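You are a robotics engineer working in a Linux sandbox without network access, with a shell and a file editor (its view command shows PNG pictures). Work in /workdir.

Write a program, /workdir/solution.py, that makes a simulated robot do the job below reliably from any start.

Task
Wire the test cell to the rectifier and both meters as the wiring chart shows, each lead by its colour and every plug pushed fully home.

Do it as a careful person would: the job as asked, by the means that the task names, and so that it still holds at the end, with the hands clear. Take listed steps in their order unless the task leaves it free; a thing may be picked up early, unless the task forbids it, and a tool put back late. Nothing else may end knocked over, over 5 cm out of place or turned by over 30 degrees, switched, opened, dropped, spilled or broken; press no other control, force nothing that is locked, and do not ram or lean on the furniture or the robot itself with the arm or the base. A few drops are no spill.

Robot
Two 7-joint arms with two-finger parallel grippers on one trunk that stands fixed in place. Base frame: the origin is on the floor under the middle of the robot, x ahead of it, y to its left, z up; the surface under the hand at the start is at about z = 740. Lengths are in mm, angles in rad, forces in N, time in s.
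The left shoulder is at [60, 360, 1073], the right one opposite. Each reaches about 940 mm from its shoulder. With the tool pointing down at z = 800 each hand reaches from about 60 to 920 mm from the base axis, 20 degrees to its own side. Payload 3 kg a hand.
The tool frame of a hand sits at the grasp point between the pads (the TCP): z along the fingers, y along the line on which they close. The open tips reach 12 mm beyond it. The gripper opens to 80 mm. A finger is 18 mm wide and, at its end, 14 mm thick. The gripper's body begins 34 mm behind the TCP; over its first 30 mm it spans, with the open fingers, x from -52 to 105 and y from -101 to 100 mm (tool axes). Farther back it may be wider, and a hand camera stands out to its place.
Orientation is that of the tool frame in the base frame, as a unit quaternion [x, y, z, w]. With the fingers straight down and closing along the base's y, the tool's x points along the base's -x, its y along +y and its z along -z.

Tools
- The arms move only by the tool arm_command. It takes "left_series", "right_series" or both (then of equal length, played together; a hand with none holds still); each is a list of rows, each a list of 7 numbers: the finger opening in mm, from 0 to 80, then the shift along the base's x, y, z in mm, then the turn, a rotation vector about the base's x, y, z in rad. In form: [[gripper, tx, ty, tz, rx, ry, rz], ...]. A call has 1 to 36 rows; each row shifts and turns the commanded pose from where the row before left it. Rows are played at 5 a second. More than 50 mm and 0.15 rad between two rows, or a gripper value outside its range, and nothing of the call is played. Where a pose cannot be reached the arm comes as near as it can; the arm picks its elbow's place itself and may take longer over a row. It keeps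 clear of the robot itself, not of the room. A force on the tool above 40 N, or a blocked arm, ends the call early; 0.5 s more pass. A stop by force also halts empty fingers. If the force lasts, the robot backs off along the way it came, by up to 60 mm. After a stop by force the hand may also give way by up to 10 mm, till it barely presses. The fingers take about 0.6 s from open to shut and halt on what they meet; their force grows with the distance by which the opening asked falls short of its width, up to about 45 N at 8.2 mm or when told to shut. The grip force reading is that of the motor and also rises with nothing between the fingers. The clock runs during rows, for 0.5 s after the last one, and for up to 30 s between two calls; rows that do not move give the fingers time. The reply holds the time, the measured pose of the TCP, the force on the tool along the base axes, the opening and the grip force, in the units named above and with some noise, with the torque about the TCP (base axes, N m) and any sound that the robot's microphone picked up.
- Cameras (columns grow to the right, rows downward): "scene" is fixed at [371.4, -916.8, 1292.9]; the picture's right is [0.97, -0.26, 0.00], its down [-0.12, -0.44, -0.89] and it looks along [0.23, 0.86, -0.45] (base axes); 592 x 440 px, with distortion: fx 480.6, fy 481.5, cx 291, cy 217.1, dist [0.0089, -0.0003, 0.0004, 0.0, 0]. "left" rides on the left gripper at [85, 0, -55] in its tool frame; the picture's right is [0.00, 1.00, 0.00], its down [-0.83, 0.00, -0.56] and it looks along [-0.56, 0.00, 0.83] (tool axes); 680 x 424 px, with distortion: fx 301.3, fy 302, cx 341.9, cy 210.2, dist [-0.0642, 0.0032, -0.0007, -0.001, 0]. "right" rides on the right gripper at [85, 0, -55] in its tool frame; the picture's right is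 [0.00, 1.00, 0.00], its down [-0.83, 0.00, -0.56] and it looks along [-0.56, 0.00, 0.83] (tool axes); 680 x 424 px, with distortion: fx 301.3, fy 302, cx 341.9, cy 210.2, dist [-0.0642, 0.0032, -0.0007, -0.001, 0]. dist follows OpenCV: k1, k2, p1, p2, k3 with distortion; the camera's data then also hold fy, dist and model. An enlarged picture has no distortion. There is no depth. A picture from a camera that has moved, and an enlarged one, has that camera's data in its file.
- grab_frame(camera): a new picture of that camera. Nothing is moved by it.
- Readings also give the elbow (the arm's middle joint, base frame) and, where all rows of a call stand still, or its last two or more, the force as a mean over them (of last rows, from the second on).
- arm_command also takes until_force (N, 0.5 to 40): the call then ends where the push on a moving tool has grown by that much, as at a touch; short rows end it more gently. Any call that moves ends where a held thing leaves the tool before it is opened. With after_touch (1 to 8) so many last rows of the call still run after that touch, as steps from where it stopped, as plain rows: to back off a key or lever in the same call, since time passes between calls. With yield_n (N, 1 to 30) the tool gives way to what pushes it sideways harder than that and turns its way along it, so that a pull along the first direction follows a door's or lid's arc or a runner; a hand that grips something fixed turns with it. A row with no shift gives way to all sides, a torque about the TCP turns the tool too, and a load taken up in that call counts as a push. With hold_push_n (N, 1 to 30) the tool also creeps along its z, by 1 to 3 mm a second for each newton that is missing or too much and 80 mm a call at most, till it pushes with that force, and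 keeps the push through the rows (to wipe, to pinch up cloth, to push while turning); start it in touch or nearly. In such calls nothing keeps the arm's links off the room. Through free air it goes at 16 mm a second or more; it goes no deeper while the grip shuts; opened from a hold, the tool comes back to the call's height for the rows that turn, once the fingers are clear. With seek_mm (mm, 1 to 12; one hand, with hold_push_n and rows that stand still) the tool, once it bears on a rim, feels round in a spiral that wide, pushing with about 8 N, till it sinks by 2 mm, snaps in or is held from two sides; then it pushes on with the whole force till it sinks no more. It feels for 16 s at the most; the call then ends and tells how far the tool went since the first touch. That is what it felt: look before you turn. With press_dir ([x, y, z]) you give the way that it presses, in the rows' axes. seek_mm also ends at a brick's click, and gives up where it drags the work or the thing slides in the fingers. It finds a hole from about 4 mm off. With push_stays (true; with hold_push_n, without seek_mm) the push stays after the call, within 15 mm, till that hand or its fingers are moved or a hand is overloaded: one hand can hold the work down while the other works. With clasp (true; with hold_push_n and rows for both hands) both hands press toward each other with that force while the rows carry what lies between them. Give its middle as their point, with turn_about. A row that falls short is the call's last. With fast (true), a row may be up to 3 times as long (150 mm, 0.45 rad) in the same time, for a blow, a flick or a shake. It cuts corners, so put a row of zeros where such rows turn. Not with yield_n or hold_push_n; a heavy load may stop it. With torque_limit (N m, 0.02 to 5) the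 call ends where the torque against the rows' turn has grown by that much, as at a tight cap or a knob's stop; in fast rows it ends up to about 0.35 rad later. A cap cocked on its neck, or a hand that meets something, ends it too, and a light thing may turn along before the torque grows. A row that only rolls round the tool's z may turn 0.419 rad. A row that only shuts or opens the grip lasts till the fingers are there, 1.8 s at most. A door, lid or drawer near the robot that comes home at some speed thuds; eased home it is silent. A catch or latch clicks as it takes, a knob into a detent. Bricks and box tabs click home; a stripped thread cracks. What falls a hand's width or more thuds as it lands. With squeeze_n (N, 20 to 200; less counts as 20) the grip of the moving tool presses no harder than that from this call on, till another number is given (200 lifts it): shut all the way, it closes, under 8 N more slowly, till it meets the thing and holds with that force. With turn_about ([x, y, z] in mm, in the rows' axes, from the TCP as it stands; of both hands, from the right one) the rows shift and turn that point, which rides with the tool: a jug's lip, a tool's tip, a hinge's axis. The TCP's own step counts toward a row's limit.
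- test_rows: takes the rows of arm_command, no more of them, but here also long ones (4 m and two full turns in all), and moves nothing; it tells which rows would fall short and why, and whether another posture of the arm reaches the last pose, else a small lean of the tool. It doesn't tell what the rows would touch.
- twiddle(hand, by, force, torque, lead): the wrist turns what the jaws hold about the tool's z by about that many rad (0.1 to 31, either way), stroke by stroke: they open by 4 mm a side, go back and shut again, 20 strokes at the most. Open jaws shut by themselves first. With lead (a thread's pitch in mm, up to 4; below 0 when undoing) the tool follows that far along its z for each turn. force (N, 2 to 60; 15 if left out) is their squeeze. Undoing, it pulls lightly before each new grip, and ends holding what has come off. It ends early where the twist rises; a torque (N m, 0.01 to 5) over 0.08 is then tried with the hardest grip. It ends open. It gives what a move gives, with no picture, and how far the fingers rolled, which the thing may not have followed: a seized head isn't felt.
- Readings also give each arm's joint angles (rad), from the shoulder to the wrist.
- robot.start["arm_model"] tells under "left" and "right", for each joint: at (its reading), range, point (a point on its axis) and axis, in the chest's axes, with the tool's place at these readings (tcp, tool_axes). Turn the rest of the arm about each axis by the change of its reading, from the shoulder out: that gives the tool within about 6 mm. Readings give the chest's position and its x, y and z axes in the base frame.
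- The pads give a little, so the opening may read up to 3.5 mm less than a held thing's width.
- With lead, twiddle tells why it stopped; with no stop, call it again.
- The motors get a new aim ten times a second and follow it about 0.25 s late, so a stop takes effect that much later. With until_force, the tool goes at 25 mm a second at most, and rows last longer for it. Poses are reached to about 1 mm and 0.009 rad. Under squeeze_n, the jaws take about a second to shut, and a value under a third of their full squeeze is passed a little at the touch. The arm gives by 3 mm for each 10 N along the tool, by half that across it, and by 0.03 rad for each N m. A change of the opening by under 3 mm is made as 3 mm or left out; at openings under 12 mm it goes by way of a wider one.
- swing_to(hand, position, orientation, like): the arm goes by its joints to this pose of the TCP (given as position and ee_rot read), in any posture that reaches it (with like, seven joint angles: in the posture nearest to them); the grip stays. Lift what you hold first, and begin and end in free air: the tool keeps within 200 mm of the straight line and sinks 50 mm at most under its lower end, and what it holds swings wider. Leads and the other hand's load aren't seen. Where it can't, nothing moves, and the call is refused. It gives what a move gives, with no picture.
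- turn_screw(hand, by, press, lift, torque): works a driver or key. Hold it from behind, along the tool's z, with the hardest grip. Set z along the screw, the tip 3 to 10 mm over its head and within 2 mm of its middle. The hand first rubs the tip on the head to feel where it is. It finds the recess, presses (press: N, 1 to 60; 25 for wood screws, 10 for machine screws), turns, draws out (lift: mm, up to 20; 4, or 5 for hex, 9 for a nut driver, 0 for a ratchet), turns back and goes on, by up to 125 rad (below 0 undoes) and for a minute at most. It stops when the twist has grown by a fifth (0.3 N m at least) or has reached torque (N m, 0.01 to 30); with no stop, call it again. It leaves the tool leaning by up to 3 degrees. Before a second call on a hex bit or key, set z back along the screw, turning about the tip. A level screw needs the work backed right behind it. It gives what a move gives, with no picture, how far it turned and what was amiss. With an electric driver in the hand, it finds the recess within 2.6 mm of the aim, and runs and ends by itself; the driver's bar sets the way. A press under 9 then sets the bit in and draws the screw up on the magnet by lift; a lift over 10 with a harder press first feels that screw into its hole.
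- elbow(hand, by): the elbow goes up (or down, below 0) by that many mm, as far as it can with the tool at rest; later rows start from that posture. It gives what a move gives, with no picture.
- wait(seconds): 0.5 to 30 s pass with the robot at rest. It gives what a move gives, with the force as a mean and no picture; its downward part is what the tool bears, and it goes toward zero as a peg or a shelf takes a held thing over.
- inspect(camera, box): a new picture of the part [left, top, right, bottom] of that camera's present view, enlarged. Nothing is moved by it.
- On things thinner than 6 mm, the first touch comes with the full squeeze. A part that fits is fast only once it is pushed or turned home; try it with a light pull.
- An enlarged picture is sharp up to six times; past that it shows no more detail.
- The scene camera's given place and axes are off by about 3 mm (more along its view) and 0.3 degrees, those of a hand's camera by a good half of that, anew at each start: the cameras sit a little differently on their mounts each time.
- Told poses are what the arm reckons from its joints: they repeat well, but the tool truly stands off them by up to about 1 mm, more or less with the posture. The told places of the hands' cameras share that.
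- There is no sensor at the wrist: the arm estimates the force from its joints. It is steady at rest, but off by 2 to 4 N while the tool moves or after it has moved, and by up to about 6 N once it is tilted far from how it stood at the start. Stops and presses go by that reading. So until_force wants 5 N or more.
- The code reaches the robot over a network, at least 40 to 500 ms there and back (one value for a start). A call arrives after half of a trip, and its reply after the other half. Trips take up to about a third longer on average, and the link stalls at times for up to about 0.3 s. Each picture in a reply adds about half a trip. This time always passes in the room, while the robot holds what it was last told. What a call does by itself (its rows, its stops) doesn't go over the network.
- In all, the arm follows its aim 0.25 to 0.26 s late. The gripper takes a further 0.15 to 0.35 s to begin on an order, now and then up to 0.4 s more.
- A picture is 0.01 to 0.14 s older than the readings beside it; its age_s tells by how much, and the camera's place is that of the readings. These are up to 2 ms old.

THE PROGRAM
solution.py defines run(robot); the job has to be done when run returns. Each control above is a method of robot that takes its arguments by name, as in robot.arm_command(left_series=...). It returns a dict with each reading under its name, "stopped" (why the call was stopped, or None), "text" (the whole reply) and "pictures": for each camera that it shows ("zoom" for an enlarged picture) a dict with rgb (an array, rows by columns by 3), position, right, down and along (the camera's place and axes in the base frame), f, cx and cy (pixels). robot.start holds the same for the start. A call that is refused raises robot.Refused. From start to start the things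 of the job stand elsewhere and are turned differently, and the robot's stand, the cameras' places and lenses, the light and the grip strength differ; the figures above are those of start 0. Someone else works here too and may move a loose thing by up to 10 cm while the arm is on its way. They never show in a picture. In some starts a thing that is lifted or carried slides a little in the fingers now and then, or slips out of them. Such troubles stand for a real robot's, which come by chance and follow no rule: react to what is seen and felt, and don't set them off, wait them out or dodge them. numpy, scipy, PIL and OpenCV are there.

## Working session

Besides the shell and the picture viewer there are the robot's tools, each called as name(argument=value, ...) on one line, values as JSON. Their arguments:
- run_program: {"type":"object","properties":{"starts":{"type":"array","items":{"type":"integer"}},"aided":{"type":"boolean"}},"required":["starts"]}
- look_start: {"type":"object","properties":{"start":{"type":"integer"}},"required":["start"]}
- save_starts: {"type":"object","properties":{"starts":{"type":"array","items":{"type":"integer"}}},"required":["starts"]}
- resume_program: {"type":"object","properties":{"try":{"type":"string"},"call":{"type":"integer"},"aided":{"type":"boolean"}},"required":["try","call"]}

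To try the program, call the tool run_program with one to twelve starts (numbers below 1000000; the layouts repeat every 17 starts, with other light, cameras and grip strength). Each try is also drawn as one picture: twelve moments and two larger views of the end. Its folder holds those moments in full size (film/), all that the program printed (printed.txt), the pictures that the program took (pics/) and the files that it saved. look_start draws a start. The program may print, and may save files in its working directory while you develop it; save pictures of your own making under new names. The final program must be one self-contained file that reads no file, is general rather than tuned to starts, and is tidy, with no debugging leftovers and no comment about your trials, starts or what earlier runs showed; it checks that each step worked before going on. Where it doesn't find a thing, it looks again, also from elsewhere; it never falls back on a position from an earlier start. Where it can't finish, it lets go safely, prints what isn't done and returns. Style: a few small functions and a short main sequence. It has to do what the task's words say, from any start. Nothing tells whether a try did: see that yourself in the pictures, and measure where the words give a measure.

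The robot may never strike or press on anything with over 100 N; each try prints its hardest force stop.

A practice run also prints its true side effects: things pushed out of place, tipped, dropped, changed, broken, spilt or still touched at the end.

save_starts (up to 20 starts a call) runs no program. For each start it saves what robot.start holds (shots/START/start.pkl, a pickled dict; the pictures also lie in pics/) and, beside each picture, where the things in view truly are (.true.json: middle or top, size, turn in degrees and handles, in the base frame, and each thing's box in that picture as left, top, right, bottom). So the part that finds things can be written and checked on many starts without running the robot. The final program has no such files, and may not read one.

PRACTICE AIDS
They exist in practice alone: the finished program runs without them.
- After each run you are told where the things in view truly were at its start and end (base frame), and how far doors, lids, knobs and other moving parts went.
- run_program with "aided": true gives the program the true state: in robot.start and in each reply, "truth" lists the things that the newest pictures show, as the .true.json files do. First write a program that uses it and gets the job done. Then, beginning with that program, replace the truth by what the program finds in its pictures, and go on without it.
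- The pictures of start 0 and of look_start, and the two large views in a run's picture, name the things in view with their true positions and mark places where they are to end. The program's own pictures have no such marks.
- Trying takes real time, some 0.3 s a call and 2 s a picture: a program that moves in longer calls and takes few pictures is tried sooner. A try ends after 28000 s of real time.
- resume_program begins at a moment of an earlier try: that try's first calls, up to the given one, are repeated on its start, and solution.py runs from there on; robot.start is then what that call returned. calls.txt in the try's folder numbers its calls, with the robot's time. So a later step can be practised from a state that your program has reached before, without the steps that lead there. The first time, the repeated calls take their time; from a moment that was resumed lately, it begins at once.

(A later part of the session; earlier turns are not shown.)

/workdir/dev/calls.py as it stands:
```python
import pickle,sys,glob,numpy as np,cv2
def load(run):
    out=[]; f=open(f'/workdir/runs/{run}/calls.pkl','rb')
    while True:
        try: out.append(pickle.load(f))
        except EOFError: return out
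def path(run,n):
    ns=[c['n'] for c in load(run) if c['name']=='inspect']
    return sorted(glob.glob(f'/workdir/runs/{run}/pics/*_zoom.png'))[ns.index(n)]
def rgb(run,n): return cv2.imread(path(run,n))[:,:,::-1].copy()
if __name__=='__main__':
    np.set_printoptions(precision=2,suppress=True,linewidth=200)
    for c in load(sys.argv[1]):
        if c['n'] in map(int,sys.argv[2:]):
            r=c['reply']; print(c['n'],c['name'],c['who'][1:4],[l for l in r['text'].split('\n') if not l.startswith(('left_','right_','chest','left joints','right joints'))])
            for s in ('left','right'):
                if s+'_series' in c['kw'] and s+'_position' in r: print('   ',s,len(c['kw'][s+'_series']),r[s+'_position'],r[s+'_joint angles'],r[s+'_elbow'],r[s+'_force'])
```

View /workdir/view/a.png

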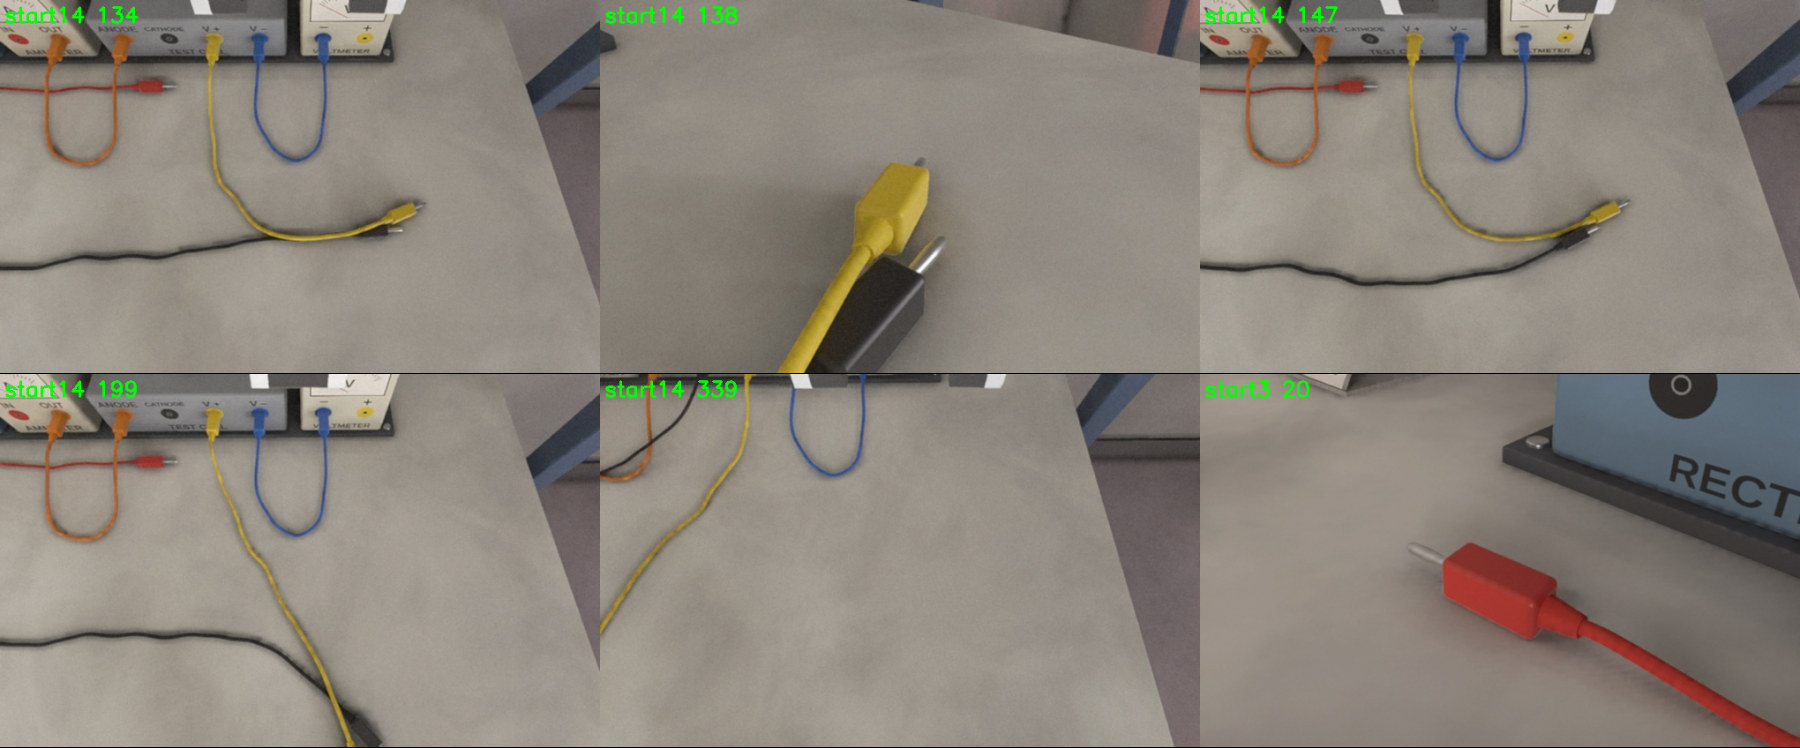

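```bash
cd /workdir && cat > dev/depth.py <<'EOF'
import sys,json,glob,os; sys.path.insert(0,'/workdir/dev')
from calls import *
P=json.load(open('/workdir/dev/panels.json')); AL=np.array([0,54,135,193,251,309,390,444,542,622])
for d in sorted(glob.glob('/workdir/runs/'+sys.argv[1]+'*')):
    run=os.path.basename(d); C=load(run); x0,y0=P[str(int(run.split('start')[1])%17)]; H={}
    for c in C:
        if c['name']=='inspect' and 'truth' in c['reply'] and 'survey' in c['who']:
            T=c['reply']['truth']; T=T['things'] if isinstance(T,dict) else T
            for t in T:
                if 'plug' in t['name'] and t['centre'][2]>780:
                    i=int(np.argmin(abs(AL+y0-t['centre'][1]))); g=x0-10-t['centre'][0]; h=H.setdefault(i,[])
                    if not h or h[-1][1]!=g: h.append((c['n'],g))
    print(run,{i:h for i,h in H.items() if any(g for _,g in h)})
EOF
python3 dev/depth.py 010; python3 dev/depth.py 009; sed -n '/^\[22[4-9]/,/^\[232/p' runs/010_start14/log.txt | cut -c1-170; python3 -c "
import sys; sys.path.insert(0,'dev')
from calls import *
c=[c for c in load('010_start14') if c['n']==237][0]; T=c['reply']['truth']; T=T['things'] if isinstance(T,dict) else T
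print([t for t in T if t['name']=='red plug'][0])"
```

```text
010_start10 {}
010_start12 {}
010_start14 {7: [(236, 2.0)]}
010_start16 {}
010_start2 {9: [(224, 1.0)]}
010_start3 {7: [(54, 1.0)], 6: [(168, 1.0)], 9: [(192, 1.0)]}
010_start6 {}
010_start7 {}
010_start8 {}
010_start9 {}
009_start0 {8: [(79, 1.0)]}
009_start1 {}
009_start11 {}
009_start15 {7: [(84, 1.0)], 5: [(194, 1.0)]}
009_start4 {8: [(128, 1.0)]}
009_start5 {}
[226   423]   hole [0.  0.3 0.3]
[226   423]   held [ 0.   0.  -0.7] pitch 0
[229   428]      l [ 31.1 444.2  57.7] F [1.3, -1.4, -3.9] o 12.1 {'until_force': 12} stopped in row 10 (left hand): the force on the tool changed by as much as was asked
[230   431]      l [ 26.7 444.   58. ] F [5.4, -2.2, -3.6] o 12.1 {'until_force': 24} heard: snap stopped in row 7 (left hand): the force on the tool changed by as much a
[230   431]   push_home [True 16.01]
[231   432]      l [ 26.7 443.9  58.2] F [-0.5, -1.4, -1.6] o 30.1 
[237   440] survey red(264,547,99°,0.91) bla(275,543,96°,0.78) home 1:0 2:-1 3:0 5:1 6:-2 7:-1
[237   440]   wiring_order [red yellow black]
[238   440] RAKE L red(264,547,99°,0.91) -0.00 60
[241   447]   look_closely red(265,546,100°,0.78)
[243   450]      l [247.8 545.6  22.6] F [-0.3, -1.0, -0.9] o 0.0 {'until_force': 6}
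[250   462] survey red(315,535,151°,0.87) bla(330,509,135°,0.80) home 1:0 2:-1 3:0 5:1 6:-2 7:-1
[250   462]   wiring_order [red yellow black]
[251   462] RAKE L red(315,535,151°,0.87) -0.88 30
[254   469]   look_closely red(316,535,151°,0.91)
[256   472]      l [300.4 515.5  22.4] F [-0.1, -1.7, 1.8] o 0.0 {'until_force': 6}
[263   484] survey red(294,570,134°,0.83) bla(330,509,136°,0.82) home 1:0 2:0 3:0 5:1 6:-2 7:-1
[263   484]   wiring_order [red yellow black]
[264   484] PLUG_IN L red(294,570,134°,0.83) grip(119°,j32,h2.0,c1.5) 8
[267   493]   look_closely red(295,569,135°,0.90)
[269   496]      l [290.6 559.3  18. ] F [0.6, -0.5, 0.0] o 31.9 {'until_force': 7}
[270   497]      l [290.4 559.1  17.6] F [0.9, -1.0, 1.8] o 12.1 
[271   501]      l [289.9 559.6  86.5] F [-0.4, -0.9, -1.8] o 12.1 {'until_force': 12}
[274   507]   hole [-0.  -0.2 -0.2]
[274   507]   held [ 2.   0.  -1.3] pitch 0
[277   513]      l [ 27.8 541.9  58.5] F [-1.8, -0.1, -0.3] o 12.1 {'until_force': 12} heard: snap stopped in row 12 (left hand): the force on the tool changed by as much
[278   515]      l [ 27.8 541.9  58.6] F [-5.7, -0.6, 0.7] o 12.1 {'until_force': 24} stopped in row 5 (left hand): the force on the tool changed by as much as was asked;
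[278   515]   push_home [True 16.88]
[279   517]      l [ 27.8 541.9  58.6] F [-0.7, -1.6, -0.2] o 30.1 
[285   524] survey bla(331,510,136°,0.82) home 1:-1 2:-1 3:0 5:2 6:-2 7:0 8:0
[285   524]   wiring_order [yellow black]
[286   524] PLUG_IN L bla(331,510,136°,0.82) grip(121°,j32,h2.0,c1.5) 9
[289   531]   look_closely bla(332,506,136°,0.78)
[291   534]      l [326.6 497.9  17. ] F [-0.1, -1.2, 0.2] o 32.9 {'until_force': 7}
[292   535]      l [326.6 497.9  17. ] F [-0.1, -1.1, 0.1] o 12.1 
[293   559]      l [327.2 498.3 600.2] F [-0.3, 0.4, -0.4] o 12.1 {'until_force': 12}
[298   572]   hole [ 0.   0.4 -0.3]
[298   572]   held [ 2.   0.3 -0.7] pitch 0
[301   578]      l [ 27.4 622.   58.3] F [-2.5, -0.9, -1.3] o 12.1 {'until_force': 12} heard: snap stopped in row 12 (left hand): the force on the tool changed by as much
[302   580]      l [ 27.4 622.   58.2] F [-5.0, -0.6, -0.3] o 12.1 {'until_force': 24} stopped in row 5 (left hand): the force on the tool changed by as much as was asked
[302   580]   push_home [True 17.31]
[303   581]      l [ 26.9 622.   58.7] F [-1.5, -0.6, -0.1] o 30.1 
[309   589] survey bla(206,272,-52°,0.83) home 1:0 2:-1 3:-1 5:1 6:-2 7:0 8:-1 9:0
[309   589]   wiring_order [yellow black]
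[310   589] PLUG_IN R bla(206,272,-52°,0.83) grip(-52°,j22,h4.5,c0.6) 4
[313   595]   look_closely bla(203,274,-52°,0.91)
[315   598]      r [211.8 283.5  19.4] F [2.7, 0.6, 1.3] o 22.0 {'until_force': 7}
[316   600]      r [211.7 283.1  19.2] F [3.4, 0.5, 0.5] o 12.1 
[317   603]      r [212.  283.2  86.8] F [3.2, -0.8, -2.2] o 12.1 {'until_force': 12}
[320   607]   hole [-0.  -0.4 -0.3]
[320   607]   held [ 4.  -0.3 -1.5] pitch 2
[323   613]      r [ 32.  250.2  60.9] F [3.2, 1.0, -0.5] o 12.1 {'until_force': 12} stopped in row 11 (right hand): the force on the tool changed by as much as was asked
[324   615]      r [ 27.4 250.6  60.6] F [1.3, 0.0, -0.8] o 12.1 {'until_force': 24} heard: snap stopped in row 8 (right hand): the force on the tool changed by as much a
[324   615]   push_home [True 18.93]
[325   616]      r [ 27.3 250.7  60.7] F [1.9, 0.9, 0.0] o 30.1 
[331   623] survey home 1:0 2:-1 3:0 4:1 5:1 6:-2 7:-1 8:-1 9:-1
[331   623]   wiring_order [yellow]
[335   627] survey home 1:0 2:0 3:0 4:1 5:1 6:-1 7:-1 8:-1 9:-1
[335   627]   wiring_order [yellow]
[339   632] survey home 1:9 3:7 5:8 6:8 7:7
[339   632] PUSH_AGAIN 1
[342   640]      r [35.4 53.6 57.9] F [3.2, 1.2, 1.0] o 30.1 {'until_force': 7}
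[343   641]      r [35.3 53.7 58.1] F [2.8, 1.1, 0.2] o 11.8 
[344   643]      r [34.7 53.1 58.1] F [0.8, 0.0, 0.5] o 11.8 {'until_force': 30} stopped in row 7 (right hand): the force on the tool changed by as much as was asked; the
[345   644]      r [34.4 54.4 58.2] F [2.7, -0.6, 0.4] o 29.8 
[351   652] survey home 1:0 2:-1 3:0 4:2 5:1 6:-2 7:-1 8:-1 9:-1
[351   652]   wiring_order [yellow]
[355   656] survey home 1:-2 2:-2 3:-1 4:0 5:0 6:-1 7:-1 8:-1 9:-1
[355   656]   wiring_order [yellow]
[359   662] survey home 1:8 3:6 5:8 6:8 7:7
[359   662] PUSH_AGAIN 1
[362   668]      r [34.9 52.9 58.3] F [2.9, 0.0, 2.1] o 29.8 {'until_force': 7}
[363   670]      r [34.8 52.9 58.5] F [3.1, -0.3, 2.0] o 11.8 
[364   672]      r [33.8 53.  58.5] F [3.0, -0.9, 0.9] o 11.8 {'until_force': 30} stopped in row 7 (right hand): the force on the tool changed by as much as was asked; th
[365   673]      r [32.9 53.4 58.3] F [4.0, -0.5, -0.4] o 29.8 
[371   681] survey home 1:-1 2:-1 3:0 4:1 5:0 6:-2 7:-1 8:-1 9:-1
[371   681]   wiring_order [yellow]
[375   685] survey home 1:-1 2:-2 3:-1 4:0 5:0 6:-2 7:-2 8:-1 9:-1
[375   685]   wiring_order [yellow]
[379   691] survey home 1:7 3:7 5:8 6:8 7:7 9:10
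[379   691] PUSH_AGAIN 6
[382   699]      l [ 35.3 391.   57.8] F [-1.4, 0.4, -1.6] o 30.1 {'until_force': 7}
[383   700]      l [ 35.5 390.6  58. ] F [-2.3, -1.6, -1.5] o 11.8 
[384   702]      l [ 35.  390.2  58. ] F [-2.7, -3.4, -0.6] o 11.8 {'until_force': 30} stopped in row 7 (left hand): the force on the tool changed by as much as was asked
[385   703]      l [ 34.6 391.4  58. ] F [-1.1, -0.3, -1.4] o 29.8 
[391   712] survey home 1:0 2:-1 3:0 4:2 5:1 6:-2 7:-1 8:0 9:0
[391   712]   wiring_order [yellow]
[395   716] survey home 1:-1 2:-1 3:0 4:0 5:1 6:-2 7:-1 8:-1 9:-1
[395   716]   wiring_order [yellow]
[399   722] survey home 1:8 3:6 5:7 6:10 7:6
[399   722] PUSH_AGAIN 6
[402   730]      l [ 36.4 389.9  58.5] F [-1.4, 0.2, -1.5] o 29.8 {'until_force': 7}
[403   731]      l [ 36.8 389.3  58.8] F [-1.4, 0.2, -1.3] o 11.8 
[404   734]      l [ 34.5 389.7  58.4] F [-0.3, -0.3, -0.7] o 11.8 {'until_force': 30} stopped in row 7 (left hand): the force on the tool changed by as much as was asked
[405   735]      l [ 34.7 389.2  58.5] F [-0.6, -0.9, -0.4] o 29.8 
[411   742] survey home 1:0 2:0 3:0 4:2 5:1 6:-1 7:-1 8:0 9:0
[411   742]   wiring_order [yellow]
[415   746] survey home 1:-1 2:-1 3:0 4:0 5:0 6:-1 7:-1 8:-1 9:0
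[415   746]   wiring_order [yellow]
[419   751] survey home 1:10 3:7 5:7 6:6 7:5
[419   751] PUSH_AGAIN 5
[422   758]      l [ 33.9 309.   58.2] F [-1.8, -1.1, -1.9] o 29.8 {'until_force': 7}
[423   759]      l [ 34.  309.   58.3] F [-2.0, -0.8, -1.9] o 11.8 
[424   761]      l [ 33.6 308.7  58.4] F [-5.2, 0.1, -1.7] o 11.8 {'until_force': 30} stopped in row 6 (left hand): the force on the tool changed by as much as was asked;
[425   762]      l [ 33.2 309.1  58.6] F [-0.7, -1.6, -1.2] o 29.8 
[431   769] survey home 1:0 2:-1 3:0 4:1 5:1 6:-1 7:-1 8:0 9:0
[431   769]   wiring_order [yellow]
[435   773] survey home 1:-1 2:-1 3:0 4:0 5:0 6:-2 7:-1 8:-1 9:-1
[435   773]   wiring_order [yellow]
[439   778] survey home 1:8 3:6 5:8 6:7 7:5
[439   778] PUSH_AGAIN 5
[442   786]      l [ 34.6 308.8  58.3] F [-2.3, -1.3, -0.2] o 29.8 {'until_force': 7}
[443   787]      l [ 34.6 308.9  58.4] F [-2.0, -1.2, 0.0] o 11.8 
[444   789]      l [ 33.3 308.4  58.5] F [-1.3, -1.0, -0.1] o 11.8 {'until_force': 30} stopped in row 7 (left hand): the force on the tool changed by as much as was asked
[445   790]      l [ 33.2 308.5  58.9] F [-0.9, -1.5, -0.1] o 29.8 
[451   797] survey home 1:0 2:0 3:0 4:1 5:1 6:-2 7:-1 8:0 9:0
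[451   797]   wiring_order [yellow]
[455   802] survey home 1:-2 2:-2 3:-1 4:0 5:0 6:-1 7:-1 8:-1 9:-1
[455   802]   wiring_order [yellow]
[459   807] survey home 1:7 3:6 5:7 6:9 7:7 9:9
[459   807] PUSH_AGAIN 3
[462   815]      r [ 33.  192.9  58.8] F [4.3, 0.8, 1.2] o 29.8 {'until_force': 7}
[463   816]      r [ 33.1 192.9  58.6] F [4.2, 0.6, 1.3] o 11.8 
[464   818]      r [ 32.7 192.9  58.8] F [0.5, -0.3, 2.1] o 11.8 {'until_force': 30} stopped in row 6 (right hand): the force on the tool changed by as much as was asked;
[465   820]      r [ 32.6 192.9  58.9] F [4.2, 0.7, 0.7] o 29.8 
[471   827] survey home 1:0 2:-1 3:0 4:1 5:1 6:-2 7:-1 8:-1 9:-1
[471   827]   wiring_order [yellow]
[475   831] survey home 1:-1 2:-1 3:0 4:0 5:0 6:-1 7:-1 8:-1 9:-1
[475   831]   wiring_order [yellow]
[475   831] END [(1, -1), (2, -1), (3, 0), (4, 0), (5, 0), (6, -1), (7, -1), (8, -1), (9, -1)]
{'name': 'red plug', 'centre': [778.0, 157.0, 788.0], 'size': [13.0, 13.0, 58.0], 'yaw': -141.0, 'tilt': 90, 'foot_top_z': [781.0, 795.0]}
```

```bash
cd /workdir && cat src/10_head.py && cat src/20_see.py
```

```text
"""Wire the test cell: each lead joins the two sockets of its colour, as the chart shows.

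The hand cameras find the row of sockets and the loose plugs. The leads are wired one by one,
the nearest first; plugs that lie too close to the instruments, or where another lead is going
to hang, are moved beforehand. The bench is looked at anew after every step.
Lengths are in mm, angles in rad, forces in N.
"""
import functools
import itertools
from dataclasses import dataclass, field, replace

import cv2
import numpy as np
from numpy.linalg import norm
from scipy.optimize import least_squares
from scipy.spatial.transform import Rotation

UP = np.array([0.0, 0.0, 1.0])
DEG = np.pi / 180
BENCH = 740.0               # roughly; the true level is felt

# The leads, and their sockets along the row of instruments, counted from the voltmeter's end.
HUES = {"red": 2, "orange": 25, "yellow": 48, "blue": 222}
COLOURS = [*HUES, "black"]
CABLES = {"red": 280, "orange": 300, "yellow": 360, "blue": 280, "black": 500}
SOCKETS = [("yellow", 0), ("blue", 54), ("blue", 135), ("yellow", 193), ("black", 251),
           ("orange", 309), ("orange", 390), ("red", 444), ("red", 542), ("black", 622)]
SOCKET_HEIGHT, MID_ROW = 48.0, 311.0
BOARD = (-55.0, 700.0)      # along the row: what the instruments and their board take up
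WORKPLACE = (-225.0, 825.0)  # along the row: the part of the bench that belongs to this job
LOOP = 185.0                # how far a wired lead hangs out in front of its sockets

# A plug: its square body, the pin ahead of it and the sleeve behind it.
HALF_WIDTH, HALF_BODY, PIN, SLEEVE = 6.5, 15.0, 18.0, 10.0
PLUG_LENGTH = 45.0          # from the body's rear face to the pin's tip
SEATED = 14.0               # from the face to the middle of a plug that is home

# The hand, in its tool frame.
CAMERA = np.array([85.0, 0.0, -55.0])
HEEL = np.array([9.0, 0.0, 12.0])       # the fingers' lowest edge while the hand leans forward
EASY_JOINTS = [0.1, 0.3, 0.1, 2.1, 0.0, 1.0, 0.2]   # the elbow up and a little ahead of the shoulder
TILT = 28 * DEG                         # the lean at which the hand clears both bench and instruments


def heading(yaw):
    return np.array([np.cos(yaw), np.sin(yaw), 0.0])


def level_axes(yaw):
    """Ahead, to the left and up, as rows."""
    return np.array([heading(yaw), heading(yaw + np.pi / 2), UP])


def wrap(angle):
    return (angle + np.pi) % (2 * np.pi) - np.pi


def attitude(yaw, tilt=TILT):
    """The tool's orientation when it faces yaw, its fingers leaning forward by tilt."""
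    return Rotation.from_euler("z", yaw) * Rotation.from_euler("y", np.pi - tilt)


def grid(*axes):
    return np.array(list(itertools.product(*axes)), float)


def climb(score, start, steps, rounds=4):
    """Local search for the best score, halving the steps each round."""
    best, top = np.array(start, float), score(np.array(start, float))
    moves = np.vstack([np.diag(steps), -np.diag(steps)])
    for _ in range(rounds):
        for _ in range(12):
            scores = [score(best + move) for move in moves]
            if max(scores) <= top:
                break
            best, top = best + moves[np.argmax(scores)], max(scores)
        moves = moves / 2
    return best, top


def sockets_of(colour):
    return [index for index, socket in enumerate(SOCKETS) if socket[0] == colour]


@dataclass
class Panel:
    """The row of instruments: its first socket and the way that plugs go in."""
    origin: np.ndarray
    yaw: float

    @property
    def bench(self):
        return self.origin[2] - SOCKET_HEIGHT

    def at(self, out, along, height):
        """The point so far in front of the faces, along the row and above the bench."""
        return (self.origin - out * heading(self.yaw) + along * heading(self.yaw + np.pi / 2)
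                + (height - SOCKET_HEIGHT) * UP)

    def local(self, points):
        """The inverse of at()."""
        return (points - self.origin) @ level_axes(self.yaw).T * (-1, 1, 1) + SOCKET_HEIGHT * UP

    def socket(self, index):
        return self.at(0, SOCKETS[index][1], SOCKET_HEIGHT)


@dataclass(eq=False)
class Plug:
    """A loose plug: the middle of its body, the way its pin points, and how well it was seen."""
    colour: str
    centre: np.ndarray
    yaw: float
    match: float = 1.0


# ---------------------------------------------------------------- seeing

class View:
    """An enlarged picture from a hand camera, balanced so that the bench is a grey of 1."""

    def __init__(self, picture, origin, white):
        self.rgb = (picture["rgb"] / white).astype(np.float32)
        self.origin = origin
        self.axes = np.array([picture["right"], picture["down"], picture["along"]])
        self.focal, self.middle = picture["f"], np.array([picture["cx"], picture["cy"]])
        self.size = np.array(self.rgb.shape[1::-1])
        self.masks = {}

    def pixels(self, points):
        local = (points - self.origin) @ self.axes.T
        return local[..., :2] / np.maximum(local[..., 2:], 1) * self.focal + self.middle

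    def sees(self, points, margin=0):
        pixels = self.pixels(points)
        return np.all((pixels >= margin) & (pixels < self.size - margin), axis=-1)

    def on_level(self, pixels, z):
        rays = np.column_stack([(pixels - self.middle) / self.focal, np.ones(len(pixels))]) @ self.axes
        return self.origin + rays * ((z - self.origin[2]) / rays[:, 2:])

    def sample(self, image, points):
        """The image's values at a two-dimensional array of points."""
        return cv2.remap(image, self.pixels(points).astype(np.float32), None, cv2.INTER_LINEAR)

    def mask(self, colour):
        """How much each pixel looks like a lead of this colour, from 0 to 1."""
        if not self.masks:
            hue, saturation, value = cv2.split(cv2.cvtColor(cv2.GaussianBlur(self.rgb, (0, 0), 0.7), cv2.COLOR_RGB2HSV))
            vivid = np.clip((saturation - 0.3) / 0.25, 0, 1) * (value > 0.2)
            for name, middle in HUES.items():
                self.masks[name] = vivid * (np.abs((hue - middle + 180) % 360 - 180) < 11)
            small = cv2.resize(np.clip(value * 128, 0, 255).astype(np.uint8), tuple((self.size * 36 / self.focal).astype(int)))
            around = cv2.resize(cv2.medianBlur(small, 21), tuple(self.size)) / np.float32(128)
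            self.masks["black"] = np.clip((0.6 - value / np.maximum(around, 0.5)) / 0.25, 0, 1) * (1 - vivid)
        return self.masks[colour]


def camera_shift(view, tcp, rotation, opening):
    """How far the camera sits off its mount (tool axes), from the edges of the two dark pads."""
    seam, tip, back = opening / 2 + 10, 11.0, 8.0
    bright, dark = [], []
    for side in (-1, 1):
        for z in np.linspace(-4, 10, 12):
            bright.append((back, side * (seam + 0.6), z))
            dark.append((back, side * (seam - 0.6), z))
        for y in np.linspace(1, 3, 5):
            bright += [(back, side * (seam + y), tip - 0.6), (back, side * (seam - y), tip + 0.6)]
            dark += [(back, side * (seam + y), tip + 0.6), (back, side * (seam - y), tip - 0.6)]
    points = np.array(bright + dark)
    signs = np.repeat([1, -1], len(bright)) / len(bright)
    grey = cv2.GaussianBlur(view.rgb.mean(axis=2), (0, 0), 2)
    shift = np.zeros(3)
    for step in (0.7, 0.12):
        shifts = shift + step * grid(*[range(-9, 10)] * 3)
        contrast = view.sample(grey, tcp + (points - shifts[:, None]) @ rotation.as_matrix().T) @ signs
        shift = shifts[np.argmax(contrast)]
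    return shift


def coloured_spots(view):
    """The middles of all patches that could be a coloured socket."""
    for colour in HUES:
        _, _, boxes, middles = cv2.connectedComponentsWithStats((view.mask(colour) > 0.5).astype(np.uint8))
        for (_, _, width, height, area), middle in zip(boxes[1:], middles[1:]):
            if 30 < area < 1500 and area > 0.55 * width * height and max(width, height) < 3 * min(width, height):
                yield colour, middle


def find_panel(views, levels):
    """Fit the row of sockets to the coloured spots, on one of these bench levels; None if it isn't there."""
    guesses = [(view, pixel, index) for view in views for colour, pixel in coloured_spots(view)
               for index in sockets_of(colour)]
    if not guesses:
        return None
    along = np.array([SOCKETS[index][1] for _, _, index in guesses], float)
    most, panel, voters = 0, None, []
    for z in np.add(levels, SOCKET_HEIGHT):
        spots = np.vstack([view.on_level(pixel[None], z) for view, pixel, _ in guesses])
        for yaw in np.arange(-15, 15.1, 0.75) * DEG:
            origins = spots - along[:, None] * heading(yaw + np.pi / 2)
            votes = np.clip(1 - np.sum((origins[:, None] - origins) ** 2, axis=2) / 7 ** 2, 0, 1)
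            first = np.argmax(votes.sum(axis=1))
            if votes[first].sum() > most:
                most, panel, voters = votes[first].sum(), Panel(origins[first], yaw), np.flatnonzero(votes[first])
    agreeing = [guesses[i] for i in voters]
    if len({index for _, _, index in agreeing}) < 6:
        return None

    def shifted(by):
        return Panel(panel.origin + [by[0], by[1], 0], panel.yaw + by[2])

    def misfit(by):
        return np.ravel([view.pixels(shifted(by).socket(index)) - pixel for view, pixel, index in agreeing])

    return shifted(least_squares(misfit, np.zeros(3), loss="soft_l1", x_scale=[1, 1, 0.003]).x)


def rod(x0, radius0, x1, radius1):
    turns = np.linspace(0, 2 * np.pi, 8, endpoint=False)
    return np.array([(x, r * np.cos(t), r * np.sin(t)) for x, r in ((x0, radius0), (x1, radius1)) for t in turns])


PLUG_BODY = np.vstack([grid(*[(-size + 1.2 * (axis != flat), size - 1.2 * (axis != flat))
                              for axis, size in enumerate((HALF_BODY, HALF_WIDTH, HALF_WIDTH))])
                       for flat in range(3)])
PLUG_SHAPE = [PLUG_BODY, rod(-HALF_BODY, 4.5, -HALF_BODY - SLEEVE, 3),
              rod(-HALF_BODY - SLEEVE, 2, -HALF_BODY - SLEEVE - 8, 2)]


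class Outline:
    """Compares the outline of a plug with its colour's pixels around one place in a view."""

    def __init__(self, view, colour, near):
        self.view = view
        corners = view.pixels(near + grid((-45, 45), (-45, 45), (-8, 8)))
        self.corner = np.clip(corners.min(axis=0), 0, view.size - 1).astype(int)
        right, bottom = np.clip(corners.max(axis=0), self.corner + 1, view.size).astype(int)
        window = np.s_[self.corner[1]:bottom, self.corner[0]:right]
        self.own = view.mask(colour)[window]
        self.hidden = np.max([view.mask(other)[window] for other in COLOURS if other != colour], axis=0)
        self.gain = self.own - (1 - self.own) * (1 - self.hidden)

    def draw(self, centre, yaw, parts=PLUG_SHAPE):
        canvas = np.zeros(self.own.shape, np.uint8)
        for part in parts:
            pixels = (self.view.pixels(centre + part @ level_axes(yaw)) - self.corner) * 16
            cv2.fillConvexPoly(canvas, cv2.convexHull(pixels.astype(np.int32)), 255, cv2.LINE_AA, 4)
        return canvas.astype(np.float32) / 255

    def score(self, centre, yaw):
        return float(np.vdot(self.draw(centre, yaw), self.gain))

    def match(self, centre, yaw):
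        """Near 1 where the colour fills the outline and doesn't spread beyond it."""
        shape = self.draw(centre, yaw)
        rim = np.clip(self.draw(centre, yaw, [PLUG_BODY * (1.35, 1.6, 1.6)]) - shape, 0, 1)
        filled = np.vdot(shape, np.maximum(self.own, self.hidden / 2))
        return float(filled / (shape.sum() + np.vdot(rim, self.own) + 1))


def fit_plug(view, colour, near):
    """The lying plug that best explains the picture around this place."""
    outline = Outline(view, colour, near)
    turns = np.linspace(-np.pi, np.pi, 16, endpoint=False)
    first = max(turns, key=lambda yaw: outline.score(near, yaw))
    fits = [climb(lambda p: outline.score(near + [p[0], p[1], 0], p[2]), [0, 0, yaw], [2, 2, 0.12])
            for yaw in (first, first + np.pi)]
    (x, y, yaw), _ = max(fits, key=lambda fit: fit[1])
    centre = near + [x, y, 0]
    return Plug(colour, centre, wrap(yaw), outline.match(centre, yaw))


CELL = 1.5
CHART = np.stack(np.meshgrid(np.arange(-45, 490, CELL), np.arange(*WORKPLACE, CELL), indexing="ij"), axis=-1)


def on_board(out, along):
    return (out < 14) & (along > BOARD[0]) & (along < BOARD[1])


def from_above(view, panel, colour):
    """The bench's cells as points, and how much of this colour the view shows on each."""
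    places = panel.at(CHART[..., :1], CHART[..., 1:], HALF_WIDTH)
    return places, view.sample(view.mask(colour), places) * ~on_board(CHART[..., 0], CHART[..., 1])


def find_plugs(view, panel, colour):
    """The plugs of one colour that lie on the bench in a view."""
    places, cover = from_above(view, panel, colour)
    thick = cv2.GaussianBlur(cover, (0, 0), 3.3)
    peaks = (thick == cv2.dilate(thick, np.ones((17, 17)))) & (thick > 0.55) & view.sees(places, 4)
    strongest = sorted(zip(*np.nonzero(peaks)), key=lambda at: -thick[at])[:8]
    plugs = [fit_plug(view, colour, places[at]) for at in strongest]
    return [plug for plug in plugs if plug.match > 0.66 and not on_board(*panel.local(plug.centre)[:2])
            and view.sees(plug.centre + np.outer([-28, 28], heading(plug.yaw)), 4).all()]


def seat_gap(view, panel, index):
    """How far the plug in a socket stands off its home; None if there is no plug."""
    colour, along = SOCKETS[index]
    places = {gap: panel.at(SEATED + gap, along, SOCKET_HEIGHT) for gap in range(-3, 20)}
    outline = Outline(view, colour, places[0])
    gap = max(places, key=lambda gap: outline.score(places[gap], panel.yaw))
    return gap if outline.match(places[gap], panel.yaw) > 0.55 else None


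def find_hole(view, panel, index):
    """The middle of a socket's dark hole, or where it ought to be if it is hidden."""
    steps = np.arange(-12, 12, 0.1)
    places = panel.at(0, SOCKETS[index][1] + steps[:, None, None], SOCKET_HEIGHT + steps[:, None])
    light = np.log(view.sample(view.rgb.max(axis=2), places) + 0.04)
    dip = (cv2.GaussianBlur(light, (0, 0), 12) - cv2.GaussianBlur(light, (0, 0), 22))[70:-70, 70:-70]
    return places[70:-70, 70:-70].reshape(-1, 3)[np.argmin(dip)] if dip.min() < -0.1 else panel.socket(index)


def arc(x, radius):
    turns = np.linspace(-100, 100, 12) * DEG
    return np.column_stack([np.full(12, x), radius * np.sin(turns), radius * np.cos(turns)])


# The edges of a plug as seen from behind, from the middle of its rear face: the far and the near
# end of its top, its bottom, its sides, and both ends of its sleeve.
PLUG_EDGES = np.vstack([grid((28.8, 0.3), np.linspace(-4.5, 4.5, 12), (HALF_WIDTH,)),
                        grid((1,), np.r_[-5:-3:6j, 3:5:6j], (-HALF_WIDTH,)),
                        grid((1.2,), (-6.4, 6.4), np.linspace(-5, 1, 6)), arc(0, 4.4), arc(-11, 3)])


def fit_held(view, tcp, rotation):
    """The tip of the held plug's pin in the tool frame, and the angle by which that pin points up."""
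    light = cv2.GaussianBlur(np.log(view.rgb + 0.04), (0, 0), 1)
    edges = (cv2.Sobel(light, -1, 0, 1) ** 2 + cv2.Sobel(light, -1, 1, 0) ** 2).sum(axis=2)
    edges /= edges + 0.16
    level = rotation * attitude(0).inv()
    shifts = grid(np.arange(-10, 11, 2), np.arange(-0.9, 1, 0.3), np.arange(-3, 14, 0.2))
    rears, fits = tcp + rotation.apply(HEEL) + level.apply(shifts), []
    for pitch in np.arange(-16.5, 16.6, 1.5) * DEG:
        lean = level * Rotation.from_euler("y", -pitch)
        points = rears[:, None] + lean.apply(PLUG_EDGES)
        support = view.sample(edges, points).reshape(len(rears), 6, 12).mean(axis=2)
        top_hidden = view.pixels(points[:, 5])[:, 1] < view.pixels(points[:, 17])[:, 1] + 5
        support[top_hidden, 0] = 0.5
        oddness = 0.6 * abs(pitch) + 0.1 * np.maximum(shifts[:, 2] + 2 * HALF_BODY * pitch - HALF_WIDTH, 0)
        scores = support @ (1, 1, 1, 1, 1.5, 1.5) - oddness
        fits.append((scores.max(), pitch, rears[np.argmax(scores)] + lean.apply([PLUG_LENGTH, 0, 0])))
    _, pitch, tip = max(fits, key=lambda fit: fit[0])
    return rotation.inv().apply(tip - tcp), pitch
```

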